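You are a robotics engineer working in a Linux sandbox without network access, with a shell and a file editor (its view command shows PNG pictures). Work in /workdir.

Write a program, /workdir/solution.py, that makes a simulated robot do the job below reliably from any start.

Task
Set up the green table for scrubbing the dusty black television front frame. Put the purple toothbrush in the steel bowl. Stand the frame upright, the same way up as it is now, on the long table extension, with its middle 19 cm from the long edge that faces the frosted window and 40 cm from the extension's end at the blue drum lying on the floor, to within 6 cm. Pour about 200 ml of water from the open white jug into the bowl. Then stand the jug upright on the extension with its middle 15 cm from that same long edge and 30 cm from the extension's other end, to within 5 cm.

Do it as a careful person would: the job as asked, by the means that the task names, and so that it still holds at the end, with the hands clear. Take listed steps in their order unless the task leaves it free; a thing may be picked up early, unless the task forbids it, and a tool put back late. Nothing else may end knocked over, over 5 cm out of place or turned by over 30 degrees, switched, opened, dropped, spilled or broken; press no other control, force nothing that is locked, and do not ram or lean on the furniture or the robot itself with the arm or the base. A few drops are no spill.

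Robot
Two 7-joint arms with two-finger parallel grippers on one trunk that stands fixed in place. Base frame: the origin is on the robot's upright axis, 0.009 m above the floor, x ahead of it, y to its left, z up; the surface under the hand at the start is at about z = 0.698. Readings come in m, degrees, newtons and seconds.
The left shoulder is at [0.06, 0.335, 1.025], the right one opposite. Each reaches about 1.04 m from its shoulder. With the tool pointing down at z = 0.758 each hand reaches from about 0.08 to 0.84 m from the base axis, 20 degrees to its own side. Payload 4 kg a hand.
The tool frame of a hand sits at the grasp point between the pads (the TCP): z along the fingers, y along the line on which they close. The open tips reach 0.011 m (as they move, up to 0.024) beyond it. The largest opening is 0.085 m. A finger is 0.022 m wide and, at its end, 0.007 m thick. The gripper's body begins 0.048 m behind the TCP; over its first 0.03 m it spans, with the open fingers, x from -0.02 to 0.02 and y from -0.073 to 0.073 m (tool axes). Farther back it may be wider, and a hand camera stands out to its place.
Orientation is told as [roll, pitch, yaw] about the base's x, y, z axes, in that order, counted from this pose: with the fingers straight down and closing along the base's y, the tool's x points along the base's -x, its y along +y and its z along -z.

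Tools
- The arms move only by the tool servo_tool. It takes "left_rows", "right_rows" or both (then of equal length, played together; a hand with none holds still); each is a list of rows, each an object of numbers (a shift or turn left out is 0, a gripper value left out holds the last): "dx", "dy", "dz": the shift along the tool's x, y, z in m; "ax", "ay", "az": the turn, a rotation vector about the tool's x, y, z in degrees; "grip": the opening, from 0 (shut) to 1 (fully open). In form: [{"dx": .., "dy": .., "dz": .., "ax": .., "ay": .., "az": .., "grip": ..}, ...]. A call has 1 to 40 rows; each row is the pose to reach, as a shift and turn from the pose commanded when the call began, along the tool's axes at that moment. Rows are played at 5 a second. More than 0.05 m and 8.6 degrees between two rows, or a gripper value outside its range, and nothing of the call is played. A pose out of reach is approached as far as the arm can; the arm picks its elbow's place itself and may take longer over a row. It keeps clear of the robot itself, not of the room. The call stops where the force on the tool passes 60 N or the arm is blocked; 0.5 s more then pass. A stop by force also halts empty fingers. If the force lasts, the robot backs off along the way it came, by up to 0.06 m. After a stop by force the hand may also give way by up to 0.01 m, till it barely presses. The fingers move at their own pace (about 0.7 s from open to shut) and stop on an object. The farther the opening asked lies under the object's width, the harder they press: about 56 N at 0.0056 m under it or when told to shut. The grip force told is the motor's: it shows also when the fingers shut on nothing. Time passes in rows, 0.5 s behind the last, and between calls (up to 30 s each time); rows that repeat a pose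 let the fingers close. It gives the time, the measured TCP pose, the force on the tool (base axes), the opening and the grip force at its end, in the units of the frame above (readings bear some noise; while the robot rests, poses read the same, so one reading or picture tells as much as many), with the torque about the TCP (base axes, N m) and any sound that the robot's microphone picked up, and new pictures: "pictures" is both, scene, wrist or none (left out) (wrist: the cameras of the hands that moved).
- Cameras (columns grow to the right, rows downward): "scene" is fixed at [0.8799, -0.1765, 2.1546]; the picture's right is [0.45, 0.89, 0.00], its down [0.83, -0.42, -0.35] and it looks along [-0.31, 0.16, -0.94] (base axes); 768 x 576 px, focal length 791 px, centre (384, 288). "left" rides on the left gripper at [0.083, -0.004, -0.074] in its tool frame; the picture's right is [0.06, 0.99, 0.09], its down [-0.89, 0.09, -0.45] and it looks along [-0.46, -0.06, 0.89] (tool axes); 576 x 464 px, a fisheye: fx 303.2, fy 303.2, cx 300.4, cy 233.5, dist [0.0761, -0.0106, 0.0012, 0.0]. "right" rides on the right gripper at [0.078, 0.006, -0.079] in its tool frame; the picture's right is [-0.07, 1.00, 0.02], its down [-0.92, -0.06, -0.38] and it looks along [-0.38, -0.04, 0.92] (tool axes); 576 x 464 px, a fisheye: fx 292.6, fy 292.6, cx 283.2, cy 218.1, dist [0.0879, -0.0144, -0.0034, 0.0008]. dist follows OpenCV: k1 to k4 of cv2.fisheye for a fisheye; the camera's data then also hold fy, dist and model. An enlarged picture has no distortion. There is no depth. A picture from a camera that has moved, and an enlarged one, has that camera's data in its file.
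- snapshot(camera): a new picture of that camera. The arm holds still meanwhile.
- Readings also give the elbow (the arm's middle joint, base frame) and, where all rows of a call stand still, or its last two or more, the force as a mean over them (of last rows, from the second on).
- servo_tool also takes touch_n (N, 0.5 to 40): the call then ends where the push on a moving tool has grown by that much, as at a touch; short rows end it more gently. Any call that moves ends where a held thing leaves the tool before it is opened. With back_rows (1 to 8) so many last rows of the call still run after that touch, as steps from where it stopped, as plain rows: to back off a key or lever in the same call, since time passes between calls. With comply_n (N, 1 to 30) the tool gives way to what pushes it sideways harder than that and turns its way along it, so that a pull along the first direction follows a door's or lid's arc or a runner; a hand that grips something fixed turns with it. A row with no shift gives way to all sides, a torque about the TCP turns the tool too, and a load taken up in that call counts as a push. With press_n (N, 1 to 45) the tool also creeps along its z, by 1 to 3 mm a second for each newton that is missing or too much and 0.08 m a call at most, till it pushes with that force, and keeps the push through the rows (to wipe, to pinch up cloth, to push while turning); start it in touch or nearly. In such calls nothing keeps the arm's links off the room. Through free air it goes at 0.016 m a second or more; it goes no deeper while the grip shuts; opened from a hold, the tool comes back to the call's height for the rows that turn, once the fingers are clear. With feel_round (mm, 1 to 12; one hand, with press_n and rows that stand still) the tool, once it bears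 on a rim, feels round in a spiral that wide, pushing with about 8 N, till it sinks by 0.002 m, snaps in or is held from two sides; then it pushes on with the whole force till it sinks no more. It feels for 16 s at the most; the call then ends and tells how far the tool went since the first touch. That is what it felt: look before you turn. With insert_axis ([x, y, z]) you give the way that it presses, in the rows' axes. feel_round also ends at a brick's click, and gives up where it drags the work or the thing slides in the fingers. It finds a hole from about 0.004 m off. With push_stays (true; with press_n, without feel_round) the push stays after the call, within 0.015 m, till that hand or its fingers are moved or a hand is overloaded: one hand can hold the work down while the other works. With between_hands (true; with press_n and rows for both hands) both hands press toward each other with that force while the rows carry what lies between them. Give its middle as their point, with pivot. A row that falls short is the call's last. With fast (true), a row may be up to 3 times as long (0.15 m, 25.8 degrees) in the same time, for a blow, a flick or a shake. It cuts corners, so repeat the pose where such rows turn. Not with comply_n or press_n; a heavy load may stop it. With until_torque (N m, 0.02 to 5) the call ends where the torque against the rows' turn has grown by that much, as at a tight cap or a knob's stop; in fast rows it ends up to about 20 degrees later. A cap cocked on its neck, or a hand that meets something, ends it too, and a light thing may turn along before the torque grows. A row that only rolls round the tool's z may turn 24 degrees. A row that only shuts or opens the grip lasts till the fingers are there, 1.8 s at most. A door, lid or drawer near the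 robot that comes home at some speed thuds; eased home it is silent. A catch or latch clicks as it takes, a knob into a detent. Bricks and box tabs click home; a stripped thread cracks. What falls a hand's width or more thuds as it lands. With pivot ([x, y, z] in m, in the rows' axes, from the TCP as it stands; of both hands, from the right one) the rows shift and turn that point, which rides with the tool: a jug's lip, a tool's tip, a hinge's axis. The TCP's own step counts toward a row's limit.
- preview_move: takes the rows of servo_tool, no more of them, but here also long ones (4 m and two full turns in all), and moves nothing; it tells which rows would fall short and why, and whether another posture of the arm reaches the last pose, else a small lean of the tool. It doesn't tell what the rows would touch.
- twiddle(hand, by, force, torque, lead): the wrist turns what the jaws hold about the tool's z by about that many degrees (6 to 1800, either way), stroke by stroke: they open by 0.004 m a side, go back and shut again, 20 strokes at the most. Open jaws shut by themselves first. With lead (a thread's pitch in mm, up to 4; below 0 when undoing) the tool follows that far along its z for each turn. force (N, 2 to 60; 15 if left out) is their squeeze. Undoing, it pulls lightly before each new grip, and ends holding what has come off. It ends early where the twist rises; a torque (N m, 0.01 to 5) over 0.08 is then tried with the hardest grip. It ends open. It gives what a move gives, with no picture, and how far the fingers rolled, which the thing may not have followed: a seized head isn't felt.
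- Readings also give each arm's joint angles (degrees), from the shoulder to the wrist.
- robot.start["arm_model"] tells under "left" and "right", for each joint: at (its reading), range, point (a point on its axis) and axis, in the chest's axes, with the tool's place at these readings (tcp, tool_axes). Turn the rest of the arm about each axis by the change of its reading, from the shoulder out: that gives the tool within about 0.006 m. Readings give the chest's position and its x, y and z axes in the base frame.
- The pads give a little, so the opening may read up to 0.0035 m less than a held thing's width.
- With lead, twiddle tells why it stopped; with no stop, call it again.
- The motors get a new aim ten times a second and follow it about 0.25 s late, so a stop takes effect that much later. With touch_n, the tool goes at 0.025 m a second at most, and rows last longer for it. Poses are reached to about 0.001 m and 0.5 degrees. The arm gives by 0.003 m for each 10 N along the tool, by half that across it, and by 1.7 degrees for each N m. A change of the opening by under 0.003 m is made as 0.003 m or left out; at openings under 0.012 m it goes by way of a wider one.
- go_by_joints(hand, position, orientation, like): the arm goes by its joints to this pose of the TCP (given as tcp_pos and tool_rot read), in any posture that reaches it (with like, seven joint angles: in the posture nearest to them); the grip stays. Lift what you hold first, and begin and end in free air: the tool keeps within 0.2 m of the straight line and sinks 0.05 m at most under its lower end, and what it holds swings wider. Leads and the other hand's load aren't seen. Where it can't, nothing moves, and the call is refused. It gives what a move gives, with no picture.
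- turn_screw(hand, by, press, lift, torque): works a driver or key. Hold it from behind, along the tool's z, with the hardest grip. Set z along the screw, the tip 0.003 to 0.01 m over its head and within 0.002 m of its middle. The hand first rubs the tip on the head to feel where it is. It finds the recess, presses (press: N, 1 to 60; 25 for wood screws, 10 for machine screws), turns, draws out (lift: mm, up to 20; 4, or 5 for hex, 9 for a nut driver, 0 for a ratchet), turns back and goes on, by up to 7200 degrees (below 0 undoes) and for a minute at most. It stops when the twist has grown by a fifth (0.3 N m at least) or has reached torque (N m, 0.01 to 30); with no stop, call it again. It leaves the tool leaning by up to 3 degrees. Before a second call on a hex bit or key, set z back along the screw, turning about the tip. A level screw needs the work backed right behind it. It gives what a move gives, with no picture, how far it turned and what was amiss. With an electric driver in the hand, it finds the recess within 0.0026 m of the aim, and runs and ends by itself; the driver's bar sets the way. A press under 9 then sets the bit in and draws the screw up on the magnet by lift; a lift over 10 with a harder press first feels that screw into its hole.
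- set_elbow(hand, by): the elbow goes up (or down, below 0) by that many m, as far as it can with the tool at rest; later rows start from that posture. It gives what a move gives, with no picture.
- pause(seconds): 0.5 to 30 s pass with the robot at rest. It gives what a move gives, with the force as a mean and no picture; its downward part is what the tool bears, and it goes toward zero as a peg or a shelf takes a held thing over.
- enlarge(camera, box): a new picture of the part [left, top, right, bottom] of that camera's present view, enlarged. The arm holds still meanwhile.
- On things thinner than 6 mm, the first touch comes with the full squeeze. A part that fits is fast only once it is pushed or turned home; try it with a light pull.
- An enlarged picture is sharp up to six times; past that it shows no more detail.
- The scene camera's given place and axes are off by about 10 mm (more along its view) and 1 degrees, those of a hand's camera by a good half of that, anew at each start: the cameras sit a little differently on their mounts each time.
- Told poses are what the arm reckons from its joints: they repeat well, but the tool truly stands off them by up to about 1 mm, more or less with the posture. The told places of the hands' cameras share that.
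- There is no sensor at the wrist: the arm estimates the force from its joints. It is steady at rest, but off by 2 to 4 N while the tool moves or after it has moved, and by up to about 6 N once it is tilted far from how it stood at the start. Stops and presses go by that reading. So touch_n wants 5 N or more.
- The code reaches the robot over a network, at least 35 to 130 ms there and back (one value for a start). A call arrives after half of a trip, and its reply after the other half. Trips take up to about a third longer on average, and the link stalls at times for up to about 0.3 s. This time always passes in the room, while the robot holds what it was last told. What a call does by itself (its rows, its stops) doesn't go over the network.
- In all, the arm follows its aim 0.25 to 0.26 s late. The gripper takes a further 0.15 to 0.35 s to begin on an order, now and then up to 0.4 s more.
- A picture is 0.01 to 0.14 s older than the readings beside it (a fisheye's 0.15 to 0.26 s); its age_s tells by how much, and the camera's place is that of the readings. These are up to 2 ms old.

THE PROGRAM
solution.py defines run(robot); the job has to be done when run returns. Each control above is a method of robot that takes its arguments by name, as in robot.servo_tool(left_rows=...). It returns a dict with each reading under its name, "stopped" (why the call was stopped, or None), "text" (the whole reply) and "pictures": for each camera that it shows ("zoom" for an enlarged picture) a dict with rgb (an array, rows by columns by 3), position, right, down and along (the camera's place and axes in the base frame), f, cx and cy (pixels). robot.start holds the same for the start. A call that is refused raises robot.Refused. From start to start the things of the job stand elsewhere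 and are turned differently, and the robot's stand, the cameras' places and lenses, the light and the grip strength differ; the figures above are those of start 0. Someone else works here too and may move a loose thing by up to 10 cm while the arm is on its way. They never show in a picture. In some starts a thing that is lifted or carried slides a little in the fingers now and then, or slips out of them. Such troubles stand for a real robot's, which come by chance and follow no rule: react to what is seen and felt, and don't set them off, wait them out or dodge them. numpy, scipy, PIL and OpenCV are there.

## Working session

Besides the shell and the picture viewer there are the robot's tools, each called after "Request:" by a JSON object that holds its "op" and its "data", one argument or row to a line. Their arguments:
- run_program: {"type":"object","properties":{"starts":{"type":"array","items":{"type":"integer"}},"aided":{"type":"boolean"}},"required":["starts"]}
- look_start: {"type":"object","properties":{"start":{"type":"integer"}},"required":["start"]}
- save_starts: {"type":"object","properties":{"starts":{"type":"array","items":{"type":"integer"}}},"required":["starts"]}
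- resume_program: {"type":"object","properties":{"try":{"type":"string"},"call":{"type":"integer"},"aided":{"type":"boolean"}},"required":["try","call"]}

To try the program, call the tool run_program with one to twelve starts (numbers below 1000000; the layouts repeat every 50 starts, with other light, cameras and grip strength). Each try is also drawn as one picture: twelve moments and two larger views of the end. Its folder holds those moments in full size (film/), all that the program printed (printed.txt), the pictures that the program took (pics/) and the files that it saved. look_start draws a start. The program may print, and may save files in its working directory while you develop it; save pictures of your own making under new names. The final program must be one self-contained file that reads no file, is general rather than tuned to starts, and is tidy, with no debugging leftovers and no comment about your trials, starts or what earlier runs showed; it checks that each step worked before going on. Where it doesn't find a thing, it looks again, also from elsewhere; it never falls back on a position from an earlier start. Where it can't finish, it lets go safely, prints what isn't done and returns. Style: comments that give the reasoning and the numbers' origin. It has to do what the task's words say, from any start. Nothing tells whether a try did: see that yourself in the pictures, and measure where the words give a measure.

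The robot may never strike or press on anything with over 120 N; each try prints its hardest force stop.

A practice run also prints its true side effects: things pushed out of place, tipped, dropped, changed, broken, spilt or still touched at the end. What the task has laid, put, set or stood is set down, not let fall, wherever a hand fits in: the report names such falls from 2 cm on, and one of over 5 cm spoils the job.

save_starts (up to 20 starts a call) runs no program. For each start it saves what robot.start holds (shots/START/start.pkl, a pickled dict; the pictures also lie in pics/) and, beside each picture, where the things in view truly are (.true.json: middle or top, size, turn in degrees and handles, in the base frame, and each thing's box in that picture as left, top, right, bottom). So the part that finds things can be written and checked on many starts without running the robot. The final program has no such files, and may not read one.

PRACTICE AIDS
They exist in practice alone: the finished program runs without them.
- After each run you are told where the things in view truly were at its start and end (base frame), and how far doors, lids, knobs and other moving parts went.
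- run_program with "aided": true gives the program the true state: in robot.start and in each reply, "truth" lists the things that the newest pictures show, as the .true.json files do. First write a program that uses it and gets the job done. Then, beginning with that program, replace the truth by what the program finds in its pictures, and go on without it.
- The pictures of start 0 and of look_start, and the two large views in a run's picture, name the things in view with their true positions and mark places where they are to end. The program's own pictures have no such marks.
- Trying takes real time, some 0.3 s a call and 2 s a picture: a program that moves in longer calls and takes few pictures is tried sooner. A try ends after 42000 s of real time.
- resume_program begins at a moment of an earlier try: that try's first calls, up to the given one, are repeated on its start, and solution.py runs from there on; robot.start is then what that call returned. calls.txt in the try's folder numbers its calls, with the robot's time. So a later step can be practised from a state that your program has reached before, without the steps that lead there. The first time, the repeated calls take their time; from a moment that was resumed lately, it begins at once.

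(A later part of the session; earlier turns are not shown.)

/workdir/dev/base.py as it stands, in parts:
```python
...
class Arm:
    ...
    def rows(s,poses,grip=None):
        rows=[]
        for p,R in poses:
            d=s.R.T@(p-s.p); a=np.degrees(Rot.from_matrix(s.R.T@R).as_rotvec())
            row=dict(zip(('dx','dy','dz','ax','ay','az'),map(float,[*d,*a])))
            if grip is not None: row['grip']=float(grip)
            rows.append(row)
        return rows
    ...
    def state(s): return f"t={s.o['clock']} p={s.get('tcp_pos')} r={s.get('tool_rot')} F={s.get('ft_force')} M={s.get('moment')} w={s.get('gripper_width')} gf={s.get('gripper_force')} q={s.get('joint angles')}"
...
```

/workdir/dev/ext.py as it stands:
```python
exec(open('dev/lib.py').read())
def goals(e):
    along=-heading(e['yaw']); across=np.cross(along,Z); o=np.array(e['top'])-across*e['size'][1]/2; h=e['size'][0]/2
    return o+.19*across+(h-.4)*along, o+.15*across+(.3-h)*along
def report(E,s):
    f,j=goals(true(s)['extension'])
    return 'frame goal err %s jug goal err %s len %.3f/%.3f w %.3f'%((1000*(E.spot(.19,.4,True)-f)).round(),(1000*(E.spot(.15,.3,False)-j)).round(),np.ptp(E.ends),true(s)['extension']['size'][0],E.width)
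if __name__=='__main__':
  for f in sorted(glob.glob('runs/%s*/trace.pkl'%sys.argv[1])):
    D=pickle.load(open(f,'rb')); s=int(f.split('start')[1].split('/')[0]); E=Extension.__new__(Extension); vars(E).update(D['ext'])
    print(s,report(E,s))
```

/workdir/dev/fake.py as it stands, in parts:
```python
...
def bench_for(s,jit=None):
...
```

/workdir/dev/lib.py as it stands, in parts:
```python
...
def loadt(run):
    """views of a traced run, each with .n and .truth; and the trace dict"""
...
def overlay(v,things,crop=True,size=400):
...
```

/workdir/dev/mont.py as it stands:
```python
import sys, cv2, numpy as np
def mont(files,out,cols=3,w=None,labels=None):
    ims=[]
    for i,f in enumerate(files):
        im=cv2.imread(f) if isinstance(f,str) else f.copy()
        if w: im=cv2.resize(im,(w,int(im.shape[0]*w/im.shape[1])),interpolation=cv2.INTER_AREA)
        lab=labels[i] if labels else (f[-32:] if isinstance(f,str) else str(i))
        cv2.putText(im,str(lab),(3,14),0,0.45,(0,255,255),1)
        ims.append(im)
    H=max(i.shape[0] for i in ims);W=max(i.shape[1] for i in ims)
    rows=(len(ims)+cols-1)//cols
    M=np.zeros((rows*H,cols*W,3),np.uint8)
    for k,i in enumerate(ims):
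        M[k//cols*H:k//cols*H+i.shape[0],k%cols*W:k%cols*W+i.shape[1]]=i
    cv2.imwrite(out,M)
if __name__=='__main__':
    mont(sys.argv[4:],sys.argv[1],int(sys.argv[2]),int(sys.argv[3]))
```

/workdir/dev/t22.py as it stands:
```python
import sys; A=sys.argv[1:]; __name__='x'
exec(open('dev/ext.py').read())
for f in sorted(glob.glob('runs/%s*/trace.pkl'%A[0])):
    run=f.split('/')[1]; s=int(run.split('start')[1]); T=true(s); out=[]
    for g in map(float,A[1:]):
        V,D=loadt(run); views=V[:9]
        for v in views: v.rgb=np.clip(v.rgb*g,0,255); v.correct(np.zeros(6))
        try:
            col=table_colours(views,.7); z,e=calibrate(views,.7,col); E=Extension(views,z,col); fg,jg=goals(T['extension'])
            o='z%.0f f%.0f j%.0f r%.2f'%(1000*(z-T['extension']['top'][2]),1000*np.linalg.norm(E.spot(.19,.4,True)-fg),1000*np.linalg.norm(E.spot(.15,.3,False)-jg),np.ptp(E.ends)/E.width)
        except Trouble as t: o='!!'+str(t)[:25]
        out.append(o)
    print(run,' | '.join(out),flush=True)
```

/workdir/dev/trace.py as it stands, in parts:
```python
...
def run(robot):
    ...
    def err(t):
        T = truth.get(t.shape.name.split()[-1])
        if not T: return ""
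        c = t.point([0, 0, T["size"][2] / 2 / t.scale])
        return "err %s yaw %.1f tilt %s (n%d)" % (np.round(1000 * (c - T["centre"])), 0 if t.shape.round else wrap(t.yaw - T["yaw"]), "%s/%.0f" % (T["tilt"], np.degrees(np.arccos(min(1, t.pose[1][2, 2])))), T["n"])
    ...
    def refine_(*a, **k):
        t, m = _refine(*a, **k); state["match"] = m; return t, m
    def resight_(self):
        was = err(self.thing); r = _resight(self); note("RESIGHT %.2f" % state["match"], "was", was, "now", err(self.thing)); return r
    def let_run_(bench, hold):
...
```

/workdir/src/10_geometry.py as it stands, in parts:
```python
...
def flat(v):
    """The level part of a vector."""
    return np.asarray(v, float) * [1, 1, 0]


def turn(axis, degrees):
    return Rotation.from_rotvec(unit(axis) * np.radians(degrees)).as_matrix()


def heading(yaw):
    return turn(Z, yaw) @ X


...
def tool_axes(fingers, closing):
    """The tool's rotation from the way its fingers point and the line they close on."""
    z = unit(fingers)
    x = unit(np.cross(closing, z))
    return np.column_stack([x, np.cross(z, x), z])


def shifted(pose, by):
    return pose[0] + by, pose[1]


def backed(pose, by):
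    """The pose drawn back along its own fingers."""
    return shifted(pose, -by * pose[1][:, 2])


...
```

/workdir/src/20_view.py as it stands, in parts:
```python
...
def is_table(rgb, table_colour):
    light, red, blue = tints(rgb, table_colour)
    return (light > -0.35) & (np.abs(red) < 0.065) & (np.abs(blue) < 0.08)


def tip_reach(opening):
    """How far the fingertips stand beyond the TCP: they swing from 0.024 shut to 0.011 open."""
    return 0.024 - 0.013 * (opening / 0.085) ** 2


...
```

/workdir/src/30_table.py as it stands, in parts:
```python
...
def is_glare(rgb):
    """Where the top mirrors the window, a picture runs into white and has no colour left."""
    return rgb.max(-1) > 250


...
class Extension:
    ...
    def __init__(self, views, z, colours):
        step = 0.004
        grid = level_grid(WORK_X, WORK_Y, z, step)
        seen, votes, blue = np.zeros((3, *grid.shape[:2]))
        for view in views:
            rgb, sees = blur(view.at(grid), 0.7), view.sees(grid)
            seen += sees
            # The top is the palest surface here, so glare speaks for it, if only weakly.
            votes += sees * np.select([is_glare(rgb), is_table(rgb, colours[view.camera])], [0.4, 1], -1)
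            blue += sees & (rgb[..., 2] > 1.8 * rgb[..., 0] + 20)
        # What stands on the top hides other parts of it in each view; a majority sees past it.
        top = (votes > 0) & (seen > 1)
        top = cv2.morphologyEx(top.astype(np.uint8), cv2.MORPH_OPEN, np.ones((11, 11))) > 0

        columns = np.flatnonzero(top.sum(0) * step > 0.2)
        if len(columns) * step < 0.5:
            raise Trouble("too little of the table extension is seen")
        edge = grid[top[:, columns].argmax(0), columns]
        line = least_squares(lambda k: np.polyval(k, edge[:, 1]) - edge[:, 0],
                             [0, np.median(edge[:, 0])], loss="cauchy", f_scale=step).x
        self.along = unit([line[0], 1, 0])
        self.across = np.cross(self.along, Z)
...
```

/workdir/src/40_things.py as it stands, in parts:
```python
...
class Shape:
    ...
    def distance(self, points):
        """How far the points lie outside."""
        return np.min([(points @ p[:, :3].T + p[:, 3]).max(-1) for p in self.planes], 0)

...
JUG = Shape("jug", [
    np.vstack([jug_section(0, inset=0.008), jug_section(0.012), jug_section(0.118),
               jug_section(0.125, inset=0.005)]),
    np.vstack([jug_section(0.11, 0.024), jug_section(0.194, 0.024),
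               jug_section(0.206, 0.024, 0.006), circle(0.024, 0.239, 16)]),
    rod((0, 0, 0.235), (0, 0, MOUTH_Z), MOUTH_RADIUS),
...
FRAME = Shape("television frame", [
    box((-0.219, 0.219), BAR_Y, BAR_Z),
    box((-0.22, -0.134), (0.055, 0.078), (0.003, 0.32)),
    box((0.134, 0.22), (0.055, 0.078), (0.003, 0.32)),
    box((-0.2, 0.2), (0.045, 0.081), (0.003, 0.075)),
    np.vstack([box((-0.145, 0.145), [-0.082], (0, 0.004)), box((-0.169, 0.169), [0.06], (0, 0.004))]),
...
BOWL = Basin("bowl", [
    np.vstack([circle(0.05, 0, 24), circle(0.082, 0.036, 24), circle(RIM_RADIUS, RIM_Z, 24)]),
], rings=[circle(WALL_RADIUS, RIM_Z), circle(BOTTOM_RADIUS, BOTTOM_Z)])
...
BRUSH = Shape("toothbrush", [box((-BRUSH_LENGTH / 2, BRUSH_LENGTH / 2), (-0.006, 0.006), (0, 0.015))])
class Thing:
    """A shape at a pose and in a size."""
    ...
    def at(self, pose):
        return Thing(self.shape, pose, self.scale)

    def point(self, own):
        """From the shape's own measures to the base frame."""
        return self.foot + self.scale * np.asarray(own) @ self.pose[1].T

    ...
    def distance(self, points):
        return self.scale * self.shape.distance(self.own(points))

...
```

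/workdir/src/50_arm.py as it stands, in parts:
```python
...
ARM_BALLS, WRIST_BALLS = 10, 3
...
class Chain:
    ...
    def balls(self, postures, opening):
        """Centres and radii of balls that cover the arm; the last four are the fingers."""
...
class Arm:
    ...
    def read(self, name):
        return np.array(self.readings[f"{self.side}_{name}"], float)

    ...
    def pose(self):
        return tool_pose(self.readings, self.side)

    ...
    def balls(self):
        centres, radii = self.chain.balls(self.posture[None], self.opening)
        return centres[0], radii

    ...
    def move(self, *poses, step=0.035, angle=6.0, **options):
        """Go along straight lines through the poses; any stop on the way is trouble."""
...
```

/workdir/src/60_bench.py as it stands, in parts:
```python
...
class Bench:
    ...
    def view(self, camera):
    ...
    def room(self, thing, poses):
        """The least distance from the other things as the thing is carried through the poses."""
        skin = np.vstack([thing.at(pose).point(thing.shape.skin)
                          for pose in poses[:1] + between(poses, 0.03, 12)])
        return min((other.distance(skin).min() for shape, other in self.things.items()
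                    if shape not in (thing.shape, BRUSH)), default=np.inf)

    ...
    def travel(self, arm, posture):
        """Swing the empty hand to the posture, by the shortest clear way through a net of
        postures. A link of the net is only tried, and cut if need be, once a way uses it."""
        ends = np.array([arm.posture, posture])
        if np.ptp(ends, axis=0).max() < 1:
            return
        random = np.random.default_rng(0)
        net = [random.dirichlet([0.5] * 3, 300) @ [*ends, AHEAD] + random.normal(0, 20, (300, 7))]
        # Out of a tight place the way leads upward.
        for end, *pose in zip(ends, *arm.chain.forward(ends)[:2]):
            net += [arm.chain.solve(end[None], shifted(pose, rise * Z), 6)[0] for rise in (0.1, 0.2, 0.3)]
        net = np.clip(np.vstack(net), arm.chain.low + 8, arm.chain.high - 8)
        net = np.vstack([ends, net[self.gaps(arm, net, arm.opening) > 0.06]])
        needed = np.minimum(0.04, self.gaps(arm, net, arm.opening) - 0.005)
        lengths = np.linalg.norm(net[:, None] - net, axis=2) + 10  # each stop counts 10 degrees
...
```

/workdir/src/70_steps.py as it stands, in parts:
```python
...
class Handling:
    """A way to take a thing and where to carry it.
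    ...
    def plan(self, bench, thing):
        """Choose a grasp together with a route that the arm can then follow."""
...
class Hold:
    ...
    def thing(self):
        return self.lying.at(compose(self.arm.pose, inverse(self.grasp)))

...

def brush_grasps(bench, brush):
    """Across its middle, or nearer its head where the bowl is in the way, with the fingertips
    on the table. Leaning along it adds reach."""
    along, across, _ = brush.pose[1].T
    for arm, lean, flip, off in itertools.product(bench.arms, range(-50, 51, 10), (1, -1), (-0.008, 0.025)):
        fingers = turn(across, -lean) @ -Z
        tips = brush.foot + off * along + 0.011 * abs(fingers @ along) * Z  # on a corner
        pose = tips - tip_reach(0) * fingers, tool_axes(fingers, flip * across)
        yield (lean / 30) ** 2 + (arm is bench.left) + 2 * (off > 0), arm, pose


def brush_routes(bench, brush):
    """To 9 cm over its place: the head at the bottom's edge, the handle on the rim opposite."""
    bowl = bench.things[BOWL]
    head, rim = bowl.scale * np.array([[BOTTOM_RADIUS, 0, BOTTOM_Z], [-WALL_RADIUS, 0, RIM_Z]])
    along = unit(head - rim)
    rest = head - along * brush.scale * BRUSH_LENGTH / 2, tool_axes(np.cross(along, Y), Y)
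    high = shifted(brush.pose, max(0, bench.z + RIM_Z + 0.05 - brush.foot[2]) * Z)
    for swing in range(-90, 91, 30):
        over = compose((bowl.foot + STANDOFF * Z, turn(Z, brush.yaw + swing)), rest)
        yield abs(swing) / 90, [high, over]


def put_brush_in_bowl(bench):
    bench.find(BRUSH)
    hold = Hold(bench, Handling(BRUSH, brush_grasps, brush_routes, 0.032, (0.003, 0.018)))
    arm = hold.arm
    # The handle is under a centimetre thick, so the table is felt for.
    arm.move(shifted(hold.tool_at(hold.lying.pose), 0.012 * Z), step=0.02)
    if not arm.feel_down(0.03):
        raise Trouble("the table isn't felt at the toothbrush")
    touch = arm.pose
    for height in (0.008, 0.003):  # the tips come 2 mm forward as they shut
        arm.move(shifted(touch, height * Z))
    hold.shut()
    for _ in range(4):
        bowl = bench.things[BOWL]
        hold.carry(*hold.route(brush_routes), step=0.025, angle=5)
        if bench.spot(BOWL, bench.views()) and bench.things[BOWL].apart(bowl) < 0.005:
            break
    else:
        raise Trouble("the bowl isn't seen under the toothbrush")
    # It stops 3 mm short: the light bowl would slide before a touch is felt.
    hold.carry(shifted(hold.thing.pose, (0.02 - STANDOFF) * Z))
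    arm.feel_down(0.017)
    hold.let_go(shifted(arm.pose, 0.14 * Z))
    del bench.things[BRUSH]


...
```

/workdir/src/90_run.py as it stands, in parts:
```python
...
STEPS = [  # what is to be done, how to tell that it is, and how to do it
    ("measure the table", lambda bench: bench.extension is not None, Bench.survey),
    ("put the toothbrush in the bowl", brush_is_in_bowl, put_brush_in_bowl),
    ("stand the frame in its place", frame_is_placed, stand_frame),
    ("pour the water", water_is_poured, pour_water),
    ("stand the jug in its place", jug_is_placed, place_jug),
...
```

View /tmp/a.png

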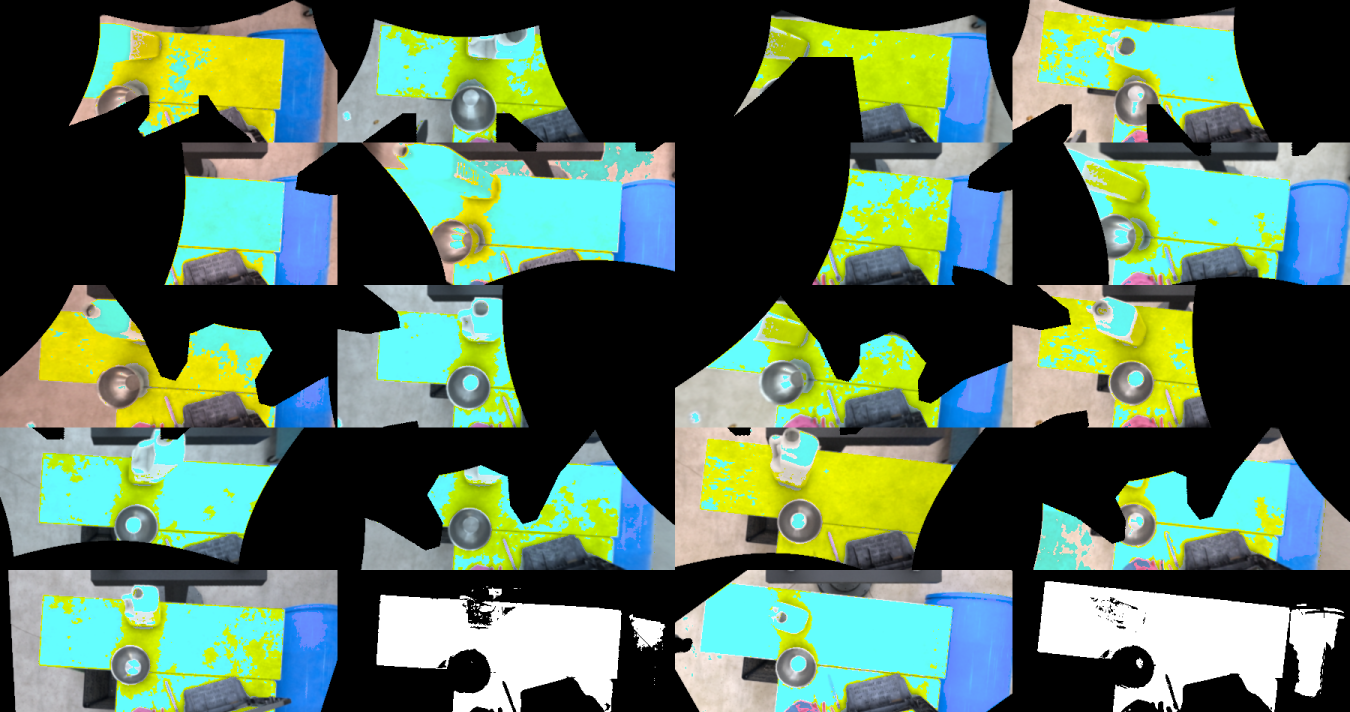

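```bash
cd /workdir && python3 - <<'EOF'
p='src/30_table.py'; s=open(p).read()
s=s.replace('''            # The top is the palest surface here, so glare speaks for it, if only weakly.
            votes += sees * np.select([is_glare(rgb), is_table(rgb, colours[view.camera])], [0.4, 1], -1)
''','''            # No other surface here runs out of range in green, so such glare speaks for the top.
            glare = is_glare(rgb) & (rgb[..., 1] > 235)
            votes += sees * np.select([glare, is_table(rgb, colours[view.camera])], [0.5, 1], -1)
''')
s=s.replace('''        top = (votes > 0) & (seen > 1)
        top = cv2.morphologyEx(top.astype(np.uint8), cv2.MORPH_OPEN, np.ones((11, 11))) > 0
''','''        top = ((votes > 0) & (seen > 1)).astype(np.uint8)
        patches = cv2.connectedComponents(cv2.morphologyEx(top, cv2.MORPH_OPEN, np.ones((11, 11))))[1]
        top = (patches > 0) & (np.bincount(patches.ravel())[patches] * step ** 2 > 0.05)
''')
s=s.replace('''    """Where the top mirrors the window, a picture runs into white and has no colour left."""''','''    """Where a picture is over-exposed it runs into white and has no true colour left."""''')
open(p,'w').write(s)
EOF
export OMP_NUM_THREADS=1 OPENBLAS_NUM_THREADS=1; python3 dev/t22.py 019 1 1.12 1.25 > /tmp/o1 2>&1 & python3 dev/t22.py '01[458]' 1 1.15 > /tmp/o2 2>&1; wait; cat /tmp/o1 /tmp/o2
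```

```text
019_start52 z2 f7 j3 r3.45 | z2 f7 j2 r3.46 | z2 f6 j4 r3.51
019_start53 z2 f4 j11 r3.44 | z2 f4 j10 r3.46 | !!the pictures of the table
019_start54 z0 f2 j6 r3.46 | z0 f2 j5 r3.47 | z3 f3 j4 r3.46
019_start55 z-1 f5 j8 r3.46 | z-1 f4 j6 r3.51 | !!the pictures of the table
019_start56 z-0 f6 j10 r3.42 | z3 f4 j8 r3.45 | !!the table extension's edg
019_start58 z-0 f2 j10 r3.45 | z-0 f2 j10 r3.46 | z0 f1 j9 r3.46
019_start59 z0 f7 j9 r3.43 | z1 f7 j9 r3.43 | !!the pictures of the table
019_start62 z-1 f4 j14 r3.45 | z-0 f4 j13 r3.45 | z0 f5 j14 r3.44
019_start63 z0 f7 j8 r3.46 | z0 f7 j7 r3.44 | z10 f10 j12 r3.54
019_start64 z2 f6 j4 r3.48 | z2 f6 j4 r3.47 | z1 f7 j4 r3.49
019_start71 z-1 f5 j10 r3.44 | z-1 f5 j10 r3.43 | z-1 f7 j12 r3.42
019_start75 z-0 f6 j10 r3.44 | z-0 f6 j10 r3.44 | z-0 f5 j10 r3.44
014_start0 z-1 f6 j6 r3.47 | z-1 f8 j5 r3.48
014_start1 z2 f4 j8 r3.44 | z2 f4 j8 r3.44
014_start3 z1 f2 j10 r3.45 | z1 f2 j9 r3.47
014_start4 z-1 f5 j9 r3.46 | z-1 f6 j6 r3.48
014_start5 z2 f4 j7 r3.47 | z1 f4 j5 r3.47
014_start6 z0 f3 j7 r3.44 | z0 f3 j7 r3.44
014_start7 z1 f3 j8 r3.45 | z1 f4 j8 r3.45
014_start8 z2 f4 j4 r3.47 | z2 f3 j5 r3.42
015_start0 z-2 f8 j6 r3.48 | z-1 f9 j5 r3.49
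015_start1 z2 f3 j8 r3.44 | z2 f3 j8 r3.44
015_start15 z0 f5 j7 r3.46 | z0 f5 j9 r3.43
015_start7 z1 f3 j7 r3.47 | z1 f3 j7 r3.46
018_start10 z1 f4 j7 r3.44 | z2 f5 j7 r3.44
018_start19 z1 f4 j11 r3.44 | z1 f6 j7 r3.45
018_start24 z-0 f3 j10 r3.45 | z-1 f5 j7 r3.50
018_start3 z2 f2 j10 r3.44 | z2 f2 j9 r3.45
```

```bash
cd /workdir && cat > dev/sum.py <<'EOF'
import sys,glob,re,collections
for f in sorted(glob.glob('/workdir/runs/%s*/log.txt'%sys.argv[1])):
    L=open(f).read().splitlines(); m=collections.defaultdict(list); odd=[]
    for l in L:
        if g:=re.search(r'SPOT (.*) (True|False) m(\S+)',l):
            if g[2]=='False': odd.append('%s:miss %s %s'%(l.split()[0],g[1][:4],g[3]))
            elif g[1]!='toothbrush': m[g[1][:4]].append(float(g[3]))
        if g:=re.search(r'RESIGHT (\S+)',l): m['res'].append(float(g[1]))
        if 'TROUBLE' in l or 'thud' in l or 'heard' in l or 'REFUSED' in l or 'reach' in l: odd.append(l.split()[0]+':'+l[-45:])
        if 'POURED' in l: m['ml'].append(int(l.split()[3]))
    ways=[float(l.split()[3]) for l in L if ' WAY ' in l]
    print(f.split('/')[3],*['%s %.2f'%(k,min(v)) for k,v in m.items() if k!='ml'],m.get('ml',''),*odd,L[-1][10:])
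EOF
python3 dev/sum.py 019; sed -n '/ 2[0-9] /,$p' runs/019_start71/log.txt | awk '$1>=22 && $1<=62' | cut -c1-150 | grep -v go_by
```

```text
019_start52 tele 0.41 bowl 0.44 jug 0.45 res 0.43  37:miss jug 0.20 REAL 458 s, cpu 55 s
019_start53 tele 0.42 bowl 0.51 jug 0.37 res 0.28  REAL 453 s, cpu 59 s
019_start54 tele 0.40 bowl 0.52 jug 0.47 res 0.38  37:miss jug 0.19 REAL 465 s, cpu 61 s
019_start55 tele 0.44 bowl 0.51 jug 0.44 res 0.40  REAL 467 s, cpu 57 s
019_start56 tele 0.40 bowl 0.49 jug 0.43 res 0.30  REAL 604 s, cpu 55 s
019_start58 tele 0.38 bowl 0.51 jug 0.46 res 0.43  36:miss jug 0.28 REAL 445 s, cpu 56 s
019_start59 tele 0.39 bowl 0.49 jug 0.44 res 0.33  REAL 434 s, cpu 57 s
019_start62 tele 0.36 bowl 0.48 jug 0.42 res 0.43  REAL 430 s, cpu 54 s
019_start63 tele 0.39 bowl 0.45 jug 0.46 res 0.40  98:l; the commanded pose is now the measured one REAL 487 s, cpu 62 s
019_start64 tele 0.44 bowl 0.55 jug 0.44 res 0.26  REAL 448 s, cpu 56 s
019_start71 tele 0.41 bowl 0.45 jug 0.37 res 0.23  39: there is no clear way to take the toothbrush REAL 526 s, cpu 70 s
019_start75 tele 0.35 bowl 0.52 jug 0.43 res 0.28  REAL 453 s, cpu 58 s
 27  47.6 SPOT television frame True m0.43 [0.8041 0.2973] -69.7 s1.017  14.3s
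 27  47.6 SPOT bowl True m0.73 [ 0.68   -0.1602] 0.0 s1.019  0.8s
 27  47.6 SPOT jug True m0.46 [ 0.4537 -0.1262] 2.1 s1.028  9.1s
 27  47.6 SPOT toothbrush True m0.00 [0.8213 0.0629] 25.9 s0.988  0.6s
 32  79.5 SPOT bowl True m0.54 [ 0.68   -0.1599] 0.0 s1.011  0.3s
 32  79.5 SPOT toothbrush True m0.00 [0.8225 0.0643] 26.0 s0.992  0.5s
 32  79.5 WAY 1.00 right [30. 58.  5. 58. -6. 34.  2.]
 36  89.9 servo r 3 [0.764, 0.0357, 0.8404] F [-1.5, 2.2, 1.5] w 0.0851 0.1 [29 58  4 59 -4 34  0] 
 39  89.9 SPOT toothbrush True m0.00 [0.8219 0.064 ] 26.1 s1.006  0.4s
 39  89.9 SPOT bowl True m0.53 [ 0.7544 -0.1077] 0.0 s1.026  0.3s
 39  89.9 SPOT jug True m0.44 [ 0.4537 -0.1262] 3.5 s1.032  0.5s
 39  89.9 SPOT television frame True m0.48 [0.8056 0.2921] -69.0 s1.018  1.0s
 39  89.9 WAY inf
 39  89.9 TROUBLE there is no clear way to take the toothbrush
 45 102.8 SPOT bowl True m0.53 [ 0.7513 -0.1253] 0.0 s1.011  0.2s
 45 102.8 SPOT toothbrush True m0.00 [0.8225 0.0643] 26.0 s0.992  0.5s
 45 102.8 WAY 8.31 right [  45.   61.   36.   69.  -67.   26. -136.]
 51 119.8 servo r 3 [0.7793, 0.0432, 0.8308] F [-1.5, 1.8, 0.3] w 0.0851 0.1 [  44   61   36   69  -66   26 -136] 
 54 119.8 SPOT toothbrush True m0.00 [0.8183 0.0643] 25.9 s1.003  0.4s
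 54 119.8 SPOT bowl True m0.50 [ 0.7518 -0.1224] 0.0 s1.024  0.3s
 54 119.8 SPOT jug True m0.37 [ 0.4544 -0.1252] 3.0 s1.023  0.6s
 54 119.8 SPOT television frame True m0.47 [0.8052 0.2936] -69.1 s1.015  0.9s
 55 124.3 servo r 3 [0.7792, 0.0431, 0.8307] F [-1.5, 2.0, 0.2] w 0.0317 0.0 [  44   61   36   69  -66   26 -136] 
 56 125.7 servo r 4 [0.8271, 0.069, 0.7737] F [-3.5, 3.1, 0.7] w 0.0317 0.1 [  42   73   39   52  -65   29 -146] 
 57 128.9 servo r 19 [0.8261, 0.0685, 0.7622] F [-1.3, 1.4, 0.6] w 0.0317 0.0 [  41   74   38   52  -65   28 -146] STOP stopped in row 13 (right hand)
 58 129.7 servo r 1 [0.8271, 0.0684, 0.7702] F [-1.9, 2.5, 0.5] w 0.0317 0.1 [  41   73   38   52  -64   28 -146] 
 59 130.6 servo r 1 [0.8261, 0.0695, 0.765] F [-1.1, 0.6, 2.3] w 0.0317 0.0 [  42   74   39   52  -64   28 -147] 
 60 132.6 servo r 3 [0.8252, 0.0684, 0.7648] F [-0.8, 1.0, 2.0] w 0.0096 75.1 [  42   74   38   52  -64   28 -146] 
 60 132.6 WAY 4.72 right [  42.   74.   38.   52.  -64.   28. -146.]
 61 136.3 servo r 15 [0.7419, -0.1273, 0.8985] F [-0.7, 1.1, -0.3] w 0.0096 74.7 [  29   63   48   38  -45   83 -155] 
```

```bash
cd /workdir && for s in 53 56 59 64 71 75; do echo $s $(grep RESIGHT runs/019_start$s/log.txt | awk '{print $1":"$4}'); done; cat > dev/ov.py <<'EOF'
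exec(open('dev/lib.py').read())
SH={s.name:s for s in (JUG,BOWL,FRAME,BRUSH)}; rows=[]
for a in sys.argv[2:]:
    run,n=a.split(':'); n=int(n); V,D=loadt(run); K={k['n']:k for k in D['views']}
    views=[v for v in V if n-3<v.n<=n]; nxt=min(k for k in K if k>n)
    if sys.argv[1]=='held': nm,pose,sc=views[-1].held
    else: nm=[k for k in SH if sys.argv[1] in k][0]; pose,sc=K[nxt]['things'][nm]
    rows.append(np.hstack([overlay(v,[Thing(SH[nm],pose,sc)],size=330) for v in views]))
cv2.imwrite('/tmp/a.png',np.vstack(rows))
EOF
```

```text
53 110:0.28 114:0.36 118:0.45 122:0.34
56 111:0.33 115:0.30 119:0.45 123:0.30
59 122:0.33 126:0.38 130:0.45 134:0.46
64 110:0.35 114:0.36 118:0.26 122:0.38
71 137:0.38 141:0.23 145:0.46 149:0.27
75 111:0.28 115:0.50 119:0.43 123:0.50
```

```bash
cd /workdir && rm -f /tmp/a.png; python3 dev/ov.py held 019_start53:110 019_start64:118 019_start71:141 019_start75:110; cp /tmp/a.png /tmp/b1.png; python3 dev/ov.py bowl 019_start71:39 019_start71:45; cp /tmp/a.png /tmp/b2.png
```

```text
Traceback (most recent call last):
  File "/workdir/dev/ov.py", line 9, in <module>
    cv2.imwrite('/tmp/a.png',np.vstack(rows))
                             ~~~~~~~~~^^^^^^
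ValueError: all the input array dimensions except for the concatenation axis must match exactly, but along dimension 1, the array at index 0 has size 990 and the array at index 3 has size 660
cp: cannot stat '/tmp/a.png': No such file or directory
```

View /tmp/b1.png

```text
The path /tmp/b1.png does not exist. Please provide a valid path.
```

View /tmp/b2.png

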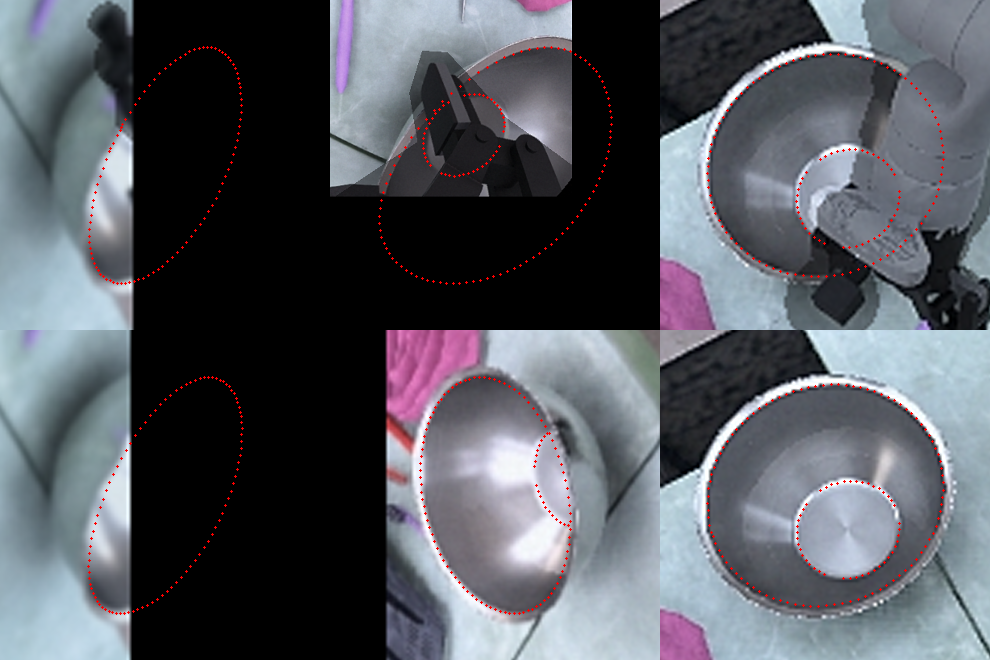

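```bash
cd /workdir; cat > dev/t23.py <<'EOF'
import sys; A=sys.argv[1:]; __name__='x'
exec(open('dev/fake.py').read())
def grasps(rolls,skews,offs):
    def g(bench,brush):
        for arm,lean,flip,off,roll,skew in itertools.product(bench.arms,range(0,51,10),(1,),offs,rolls,skews):
            along,across,_=(turn(Z,skew)@brush.pose[1]).T
            R=turn(along,roll)@turn(across,-lean); fingers=R@-Z
            tips=brush.foot+off*brush.pose[1][:,0]+0.011*abs(fingers@along)*Z
            for flip in (1,-1): yield (lean/30)**2+(arm is bench.left),arm,(tips-tip_reach(0)*fingers,tool_axes(fingers,flip*R@across))
    return Handling(BRUSH,g,lambda b,t:list(brush_routes(b,t))[2:5],0.032,None)
for s in range(int(A[0]),int(A[1])):
    b=bench_for(s%30); rg=np.random.default_rng(s); t=b.things[BOWL]
    while True:
        d=rg.uniform(.05,.1)*heading(rg.uniform(0,120)); p=shifted(t.pose,d)
        if b.room(t,[p])>0.01 and np.linalg.norm(flat(b.things[BRUSH].point(BRUSH.skin)-p[0]),axis=1).min()>0.1: break
    b.things[BOWL]=t.at(p); c=grasps([0],[0],(-.008,.025)).plan(b,b.things[BRUSH])[0]
    if c>6: print(s,(100*d[:2]).round(),'%.1f'%c,*['%.1f'%grasps(*a).plan(b,b.things[BRUSH])[0] for a in (([-15,15],[0],(-.008,)),([-15,15],[0],(-.008,.025)),([0],[-20,20],(-.008,.025)))],flush=True)
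EOF
export OMP_NUM_THREADS=1 OPENBLAS_NUM_THREADS=1; python3 dev/t23.py 0 30 > /tmp/o1 2>&1 & python3 dev/t23.py 30 60 > /tmp/o2 2>&1; wait; cat /tmp/o1 /tmp/o2; sed -i 's/views=\[v for v in V if n-3<v.n<=n\]/views=[v for v in V if v.n<=n][-3:]/' dev/ov.py; rm -f /tmp/a.png; python3 dev/ov.py held 019_start53:110 019_start64:118 019_start71:141 019_start75:111
```

```text
3 [5. 3.] 1892.2 12.0 3.2 4.5
6 [6. 5.] 6.1 1.9 1.1 2.7
9 [8. 5.] 37.1 16.2 2.6 5.5
18 [0. 7.] inf 2.2 2.2 1868.7
26 [7. 4.] inf 3.9 2.6 4.7
27 [7. 5.] inf 13.7 3.0 4.9
33 [8. 5.] inf inf inf inf
38 [6. 4.] 1870.2 3.9 1.8 3.3
48 [2. 7.] inf 5.5 4.0 144.4
51 [8. 6.] inf inf 3.8 6.6
55 [5. 3.] 8.6 2.3 2.3 2.3
57 [5. 7.] inf inf 6.5 inf
```

View /tmp/a.png

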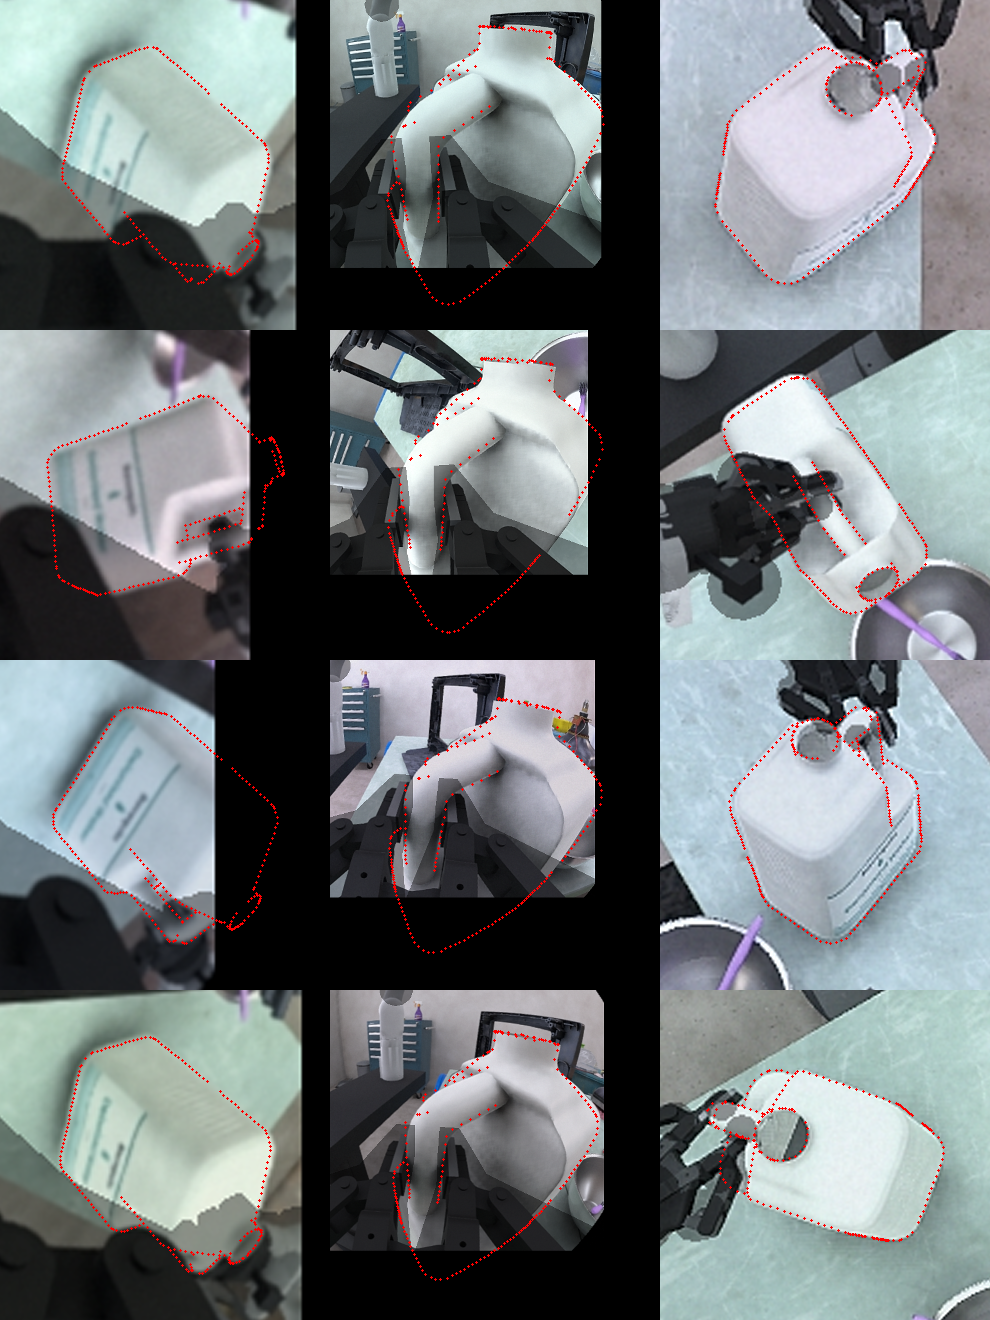

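```bash
cd /workdir && python3 - <<'EOF'
p='src/70_steps.py'; s=open(p).read()
a=s.index("def brush_grasps"); b=s.index("def brush_routes")
s=s[:a]+'''def brush_grasps(bench, brush):
    """Across its middle, with a fingertip's corner on the table; leaning along it adds reach.
    Where the bowl is in the way: nearer its head, or rolled aside by as much as leaves the
    upper fingertip under the handle's middle."""
    along, across, _ = brush.pose[1].T
    for arm, lean, flip, off, roll in itertools.product(
            bench.arms, range(-50, 51, 10), (1, -1), (-0.008, 0.025), (0, -12, 12)):
        spin = turn(along, roll) @ tool_axes(turn(across, -lean) @ -Z, flip * across)
        tips = brush.foot + off * along + (abs(spin[2, :2]) @ [0.011, 0.023]) * Z
        cost = (lean / 30) ** 2 + (arm is bench.left) + 2 * (off > 0) + 4 * (roll != 0)
        yield cost, arm, backed((tips, spin), tip_reach(0))


'''+s[b:]
s=s.replace('''    for height in (0.008, 0.003):  # the tips come 2 mm forward as they shut
''','''    # As they shut, the tips come 2 mm forward, and 11 mm inward, which lifts a rolled hand's.
    for height in (0.008, 0.003 - 0.011 * abs(touch[1][2, 1])):
''')
open(p,'w').write(s)
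p='src/60_bench.py'; s=open(p).read()
s=s.replace('''        ends = np.array([arm.posture, posture])
        if np.ptp(ends, axis=0).max() < 1:
            return
''','''        if abs(posture - arm.posture).max() < 1:
            return
        centres, radii = (a[ARM_BALLS + WRIST_BALLS:] for a in arm.balls())
        if any((thing.distance(centres) < radii + 0.01).any() for thing in self.things.values()):
            arm.move(backed(arm.pose, 0.08), step=0.015)  # something was put right next to the hand
        ends = np.array([arm.posture, posture])
''')
open(p,'w').write(s)
p='dev/trace.py'; s=open(p).read()
s=s.replace('''t, m = _refine(*a, **k); state["match"] = m; return t, m''','''t, m = _refine(*a, **k); state["match"] = max(m, state.get("match", 0)); return t, m''').replace('''was = err(self.thing); r =''','''state["match"] = 0; was = err(self.thing); r =''')
open(p,'w').write(s)
EOF
cat > dev/x_roll.py <<'EOF'


_bg = brush_grasps
def brush_grasps(bench, brush):
    for c, a, p in _bg(bench, brush):
        if abs(p[1][2, 1]) > 0.1: yield c, a, p
del STEPS[2:]
EOF
./b dev/x_roll.py;  export OMP_NUM_THREADS=1 OPENBLAS_NUM_THREADS=1; (echo 3 77; seq 420 425) | xargs -P 2 -n 1 timeout 250 python3 dev/fake.py 2>&1 | cut -c1-200
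```

```text
1676 solution.py
 3  -63  | br r c3.8/4.5 m18 g20 | fr l c0.2/0.3 m17 g88 | ne r c0.2/0.2 m25 g128 | ha r c0.3/0.3 m22 g64 yaws [-155. -190.] min 17 n74 10s
420  176 bo[3 7] | br r c3.4/4.8 m15 g17 | fr l c0.8/0.8 m24 g41 | ne r c0.1/0.1 m20 g177 | ha r c0.2/0.2 m19 g91 yaws [-155. -180.] min 15 n74 14s
77  -61 bo[0 8] | br l c8.4/8.7 m17 g29 | fr l c0.8/0.8 m21 g80 | ne r c0.2/0.2 m19 g192 | ha r c0.2/0.2 m23 g122 yaws [-155. -180.] min 11 n75 30s
422  -93 bo[4 6] | br r c0.4/1.7 m15 g17 | fr l c0.8/0.8 m25 g37 | ne r c0.1/0.1 m21 g143 | ha r c0.2/1.3 m10 g122 yaws [-155. -180.] min 10 n76 10s
423  -93 bo[2 8] | br r c0.8/1.1 m15 g33 | fr l c0.8/0.9 m17 g72 | ne r c0.1/0.1 m22 g153 | ha r c0.1/0.5 m14 g119 yaws [-155. -170.] min 14 n77 5s
421    3 bo[6 7] | br r c7.8/26.3 m17 g2 | fr l c0.6/0.6 m20 g96 | ha r c3.0/4.8 m8 g72 yaws [-65. -60.] min 5 n61 35s
424  -82 bo[5 8] | br l c5.4/6.7 m22 g15 | fr l c0.8/0.8 m20 g62 | ne r c0.1/0.1 m20 g195 | ha r c0.2/0.3 m18 g125 yaws [-155. -180.] min 17 n76 20s
425  178 bo[7 5] | br l c8.1/8.5 m16 g28 | fr l c0.6/0.6 m19 g106 | ne r c0.1/0.1 m23 g206 | ha r c0.5/0.5 m17 g84 yaws [-155. -200.] min 6 n74 26s
```

Request:
{"op": "run_program", "data": {
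  "starts": [103,110,121],
  "aided": true
}}

```text
start 103: the program ran to its end; ended at 117 s after 59 calls; force stops 0; side effects: none; picture: runs/020_start103/film.png
truly, at the start (base frame, m): purple toothbrush middle [0.822, 0.061, 0.732], turned 29.0 degrees; wash bowl middle [0.72, -0.136, 0.769], turned 87.0 degrees; television front frame middle [0.791, 0.283, 0.889], turned -66.0 degrees; table extension top [0.514, -0.044, 0.724], turned -84.0 degrees; water jug middle [0.417, -0.221, 0.858], turned -63.0 degrees
truly, at the end (base frame, m): purple toothbrush middle [0.694, -0.151, 0.785], turned 30.0 degrees; wash bowl middle [0.722, -0.135, 0.769], turned 87.0 degrees; television front frame middle [0.791, 0.283, 0.889], turned -66.0 degrees; table extension top [0.514, -0.044, 0.724], turned -84.0 degrees; water jug middle [0.417, -0.221, 0.858], turned -63.0 degrees
truly, parts that move: pliers handle turns from 0 (shut) to 32 (open) degrees: 0.1 at the start, 0.1 to 0.1 on the way, 0.1 at the end; television channel up key slides from 0 (shut) to 2 (open) mm: -0 at the start, -0 to -0 on the way, -0 at the end; television channel down key slides from 0 (shut) to 2 (open) mm: -0 at the start, -0 to -0 on the way, -0 at the end; television volume up key slides from 0 (shut) to 2 (open) mm: -0 at the start, -0 to -0 on the way, -0 at the end; television volume down key slides from 0 (shut) to 2 (open) mm: -0 at the start, -0 to -0 on the way, -0 at the end; television menu key slides from 0 (shut) to 2 (open) mm: -0 at the start, -0 to -0 on the way, -0 at the end
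All is done; about 0 ml are in the bowl.

start 110: the program ran to its end; ended at 219 s after 112 calls; force stops 0; side effects: none; picture: runs/020_start110/film.png
truly, at the start (base frame, m): purple toothbrush middle [0.731, 0.068, 0.732], turned 26.0 degrees; wash bowl middle [0.544, -0.142, 0.769], turned -176.0 degrees; television front frame middle [0.715, 0.292, 0.889], turned -70.0 degrees; table extension top [0.416, -0.015, 0.724], turned -88.0 degrees; water jug middle [0.307, -0.243, 0.858], turned -74.0 degrees
truly, at the end (base frame, m): purple toothbrush middle [0.513, -0.157, 0.782], turned 27.0 degrees; wash bowl middle [0.544, -0.142, 0.769], turned -176.0 degrees; television front frame middle [0.715, 0.292, 0.889], turned -70.0 degrees; table extension top [0.416, -0.015, 0.724], turned -88.0 degrees; water jug middle [0.307, -0.243, 0.858], turned -74.0 degrees
truly, parts that move: pliers handle turns from 0 (shut) to 32 (open) degrees: 0.1 at the start, 0.1 to 0.1 on the way, 0.1 at the end; television channel up key slides from 0 (shut) to 2 (open) mm: -0 at the start, -0 to -0 on the way, -0 at the end; television channel down key slides from 0 (shut) to 2 (open) mm: -0 at the start, -0 to -0 on the way, -0 at the end; television volume up key slides from 0 (shut) to 2 (open) mm: -0 at the start, -0 to -0 on the way, -0 at the end; television volume down key slides from 0 (shut) to 2 (open) mm: -0 at the start, -0 to -0 on the way, -0 at the end; television menu key slides from 0 (shut) to 2 (open) mm: -0 at the start, -0 to -0 on the way, -0 at the end
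While trying to put the toothbrush in the bowl: the right arm stopped: stopped in row 4 (right hand): the held thing left the tool; the commanded pose is now the measured one.
While trying to put the toothbrush in the bowl: the right arm stopped: stopped in row 4 (right hand): the held thing left the tool; the commanded pose is now the measured one.
All is done; about 0 ml are in the bowl.

start 121: the program ran to its end; ended at 142 s after 68 calls; force stops 0; side effects: none; picture: runs/020_start121/film.png
truly, at the start (base frame, m): purple toothbrush middle [0.822, 0.064, 0.745], turned 26.0 degrees; wash bowl middle [0.68, -0.16, 0.783], turned -88.0 degrees; television front frame middle [0.804, 0.293, 0.905], turned -69.0 degrees; table extension top [0.502, -0.023, 0.737], turned -88.0 degrees; water jug middle [0.453, -0.126, 0.874], turned 3.0 degrees
truly, at the end (base frame, m): purple toothbrush middle [0.652, -0.174, 0.799], turned 27.0 degrees; wash bowl middle [0.681, -0.159, 0.783], turned -88.0 degrees; television front frame middle [0.804, 0.293, 0.905], turned -69.0 degrees; table extension top [0.502, -0.023, 0.737], turned -88.0 degrees; water jug middle [0.453, -0.126, 0.874], turned 3.0 degrees
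truly, parts that move: pliers handle turns from 0 (shut) to 32 (open) degrees: 0.1 at the start, 0.1 to 0.1 on the way, 0.1 at the end; television channel up key slides from 0 (shut) to 2 (open) mm: -0 at the start, -0 to -0 on the way, -0 at the end; television channel down key slides from 0 (shut) to 2 (open) mm: -0 at the start, -0 to -0 on the way, -0 at the end; television volume up key slides from 0 (shut) to 2 (open) mm: -0 at the start, -0 to -0 on the way, -0 at the end; television volume down key slides from 0 (shut) to 2 (open) mm: -0 at the start, -0 to -0 on the way, -0 at the end; television menu key slides from 0 (shut) to 2 (open) mm: -0 at the start, -0 to -0 on the way, -0 at the end
All is done; about 0 ml are in the bowl.
```

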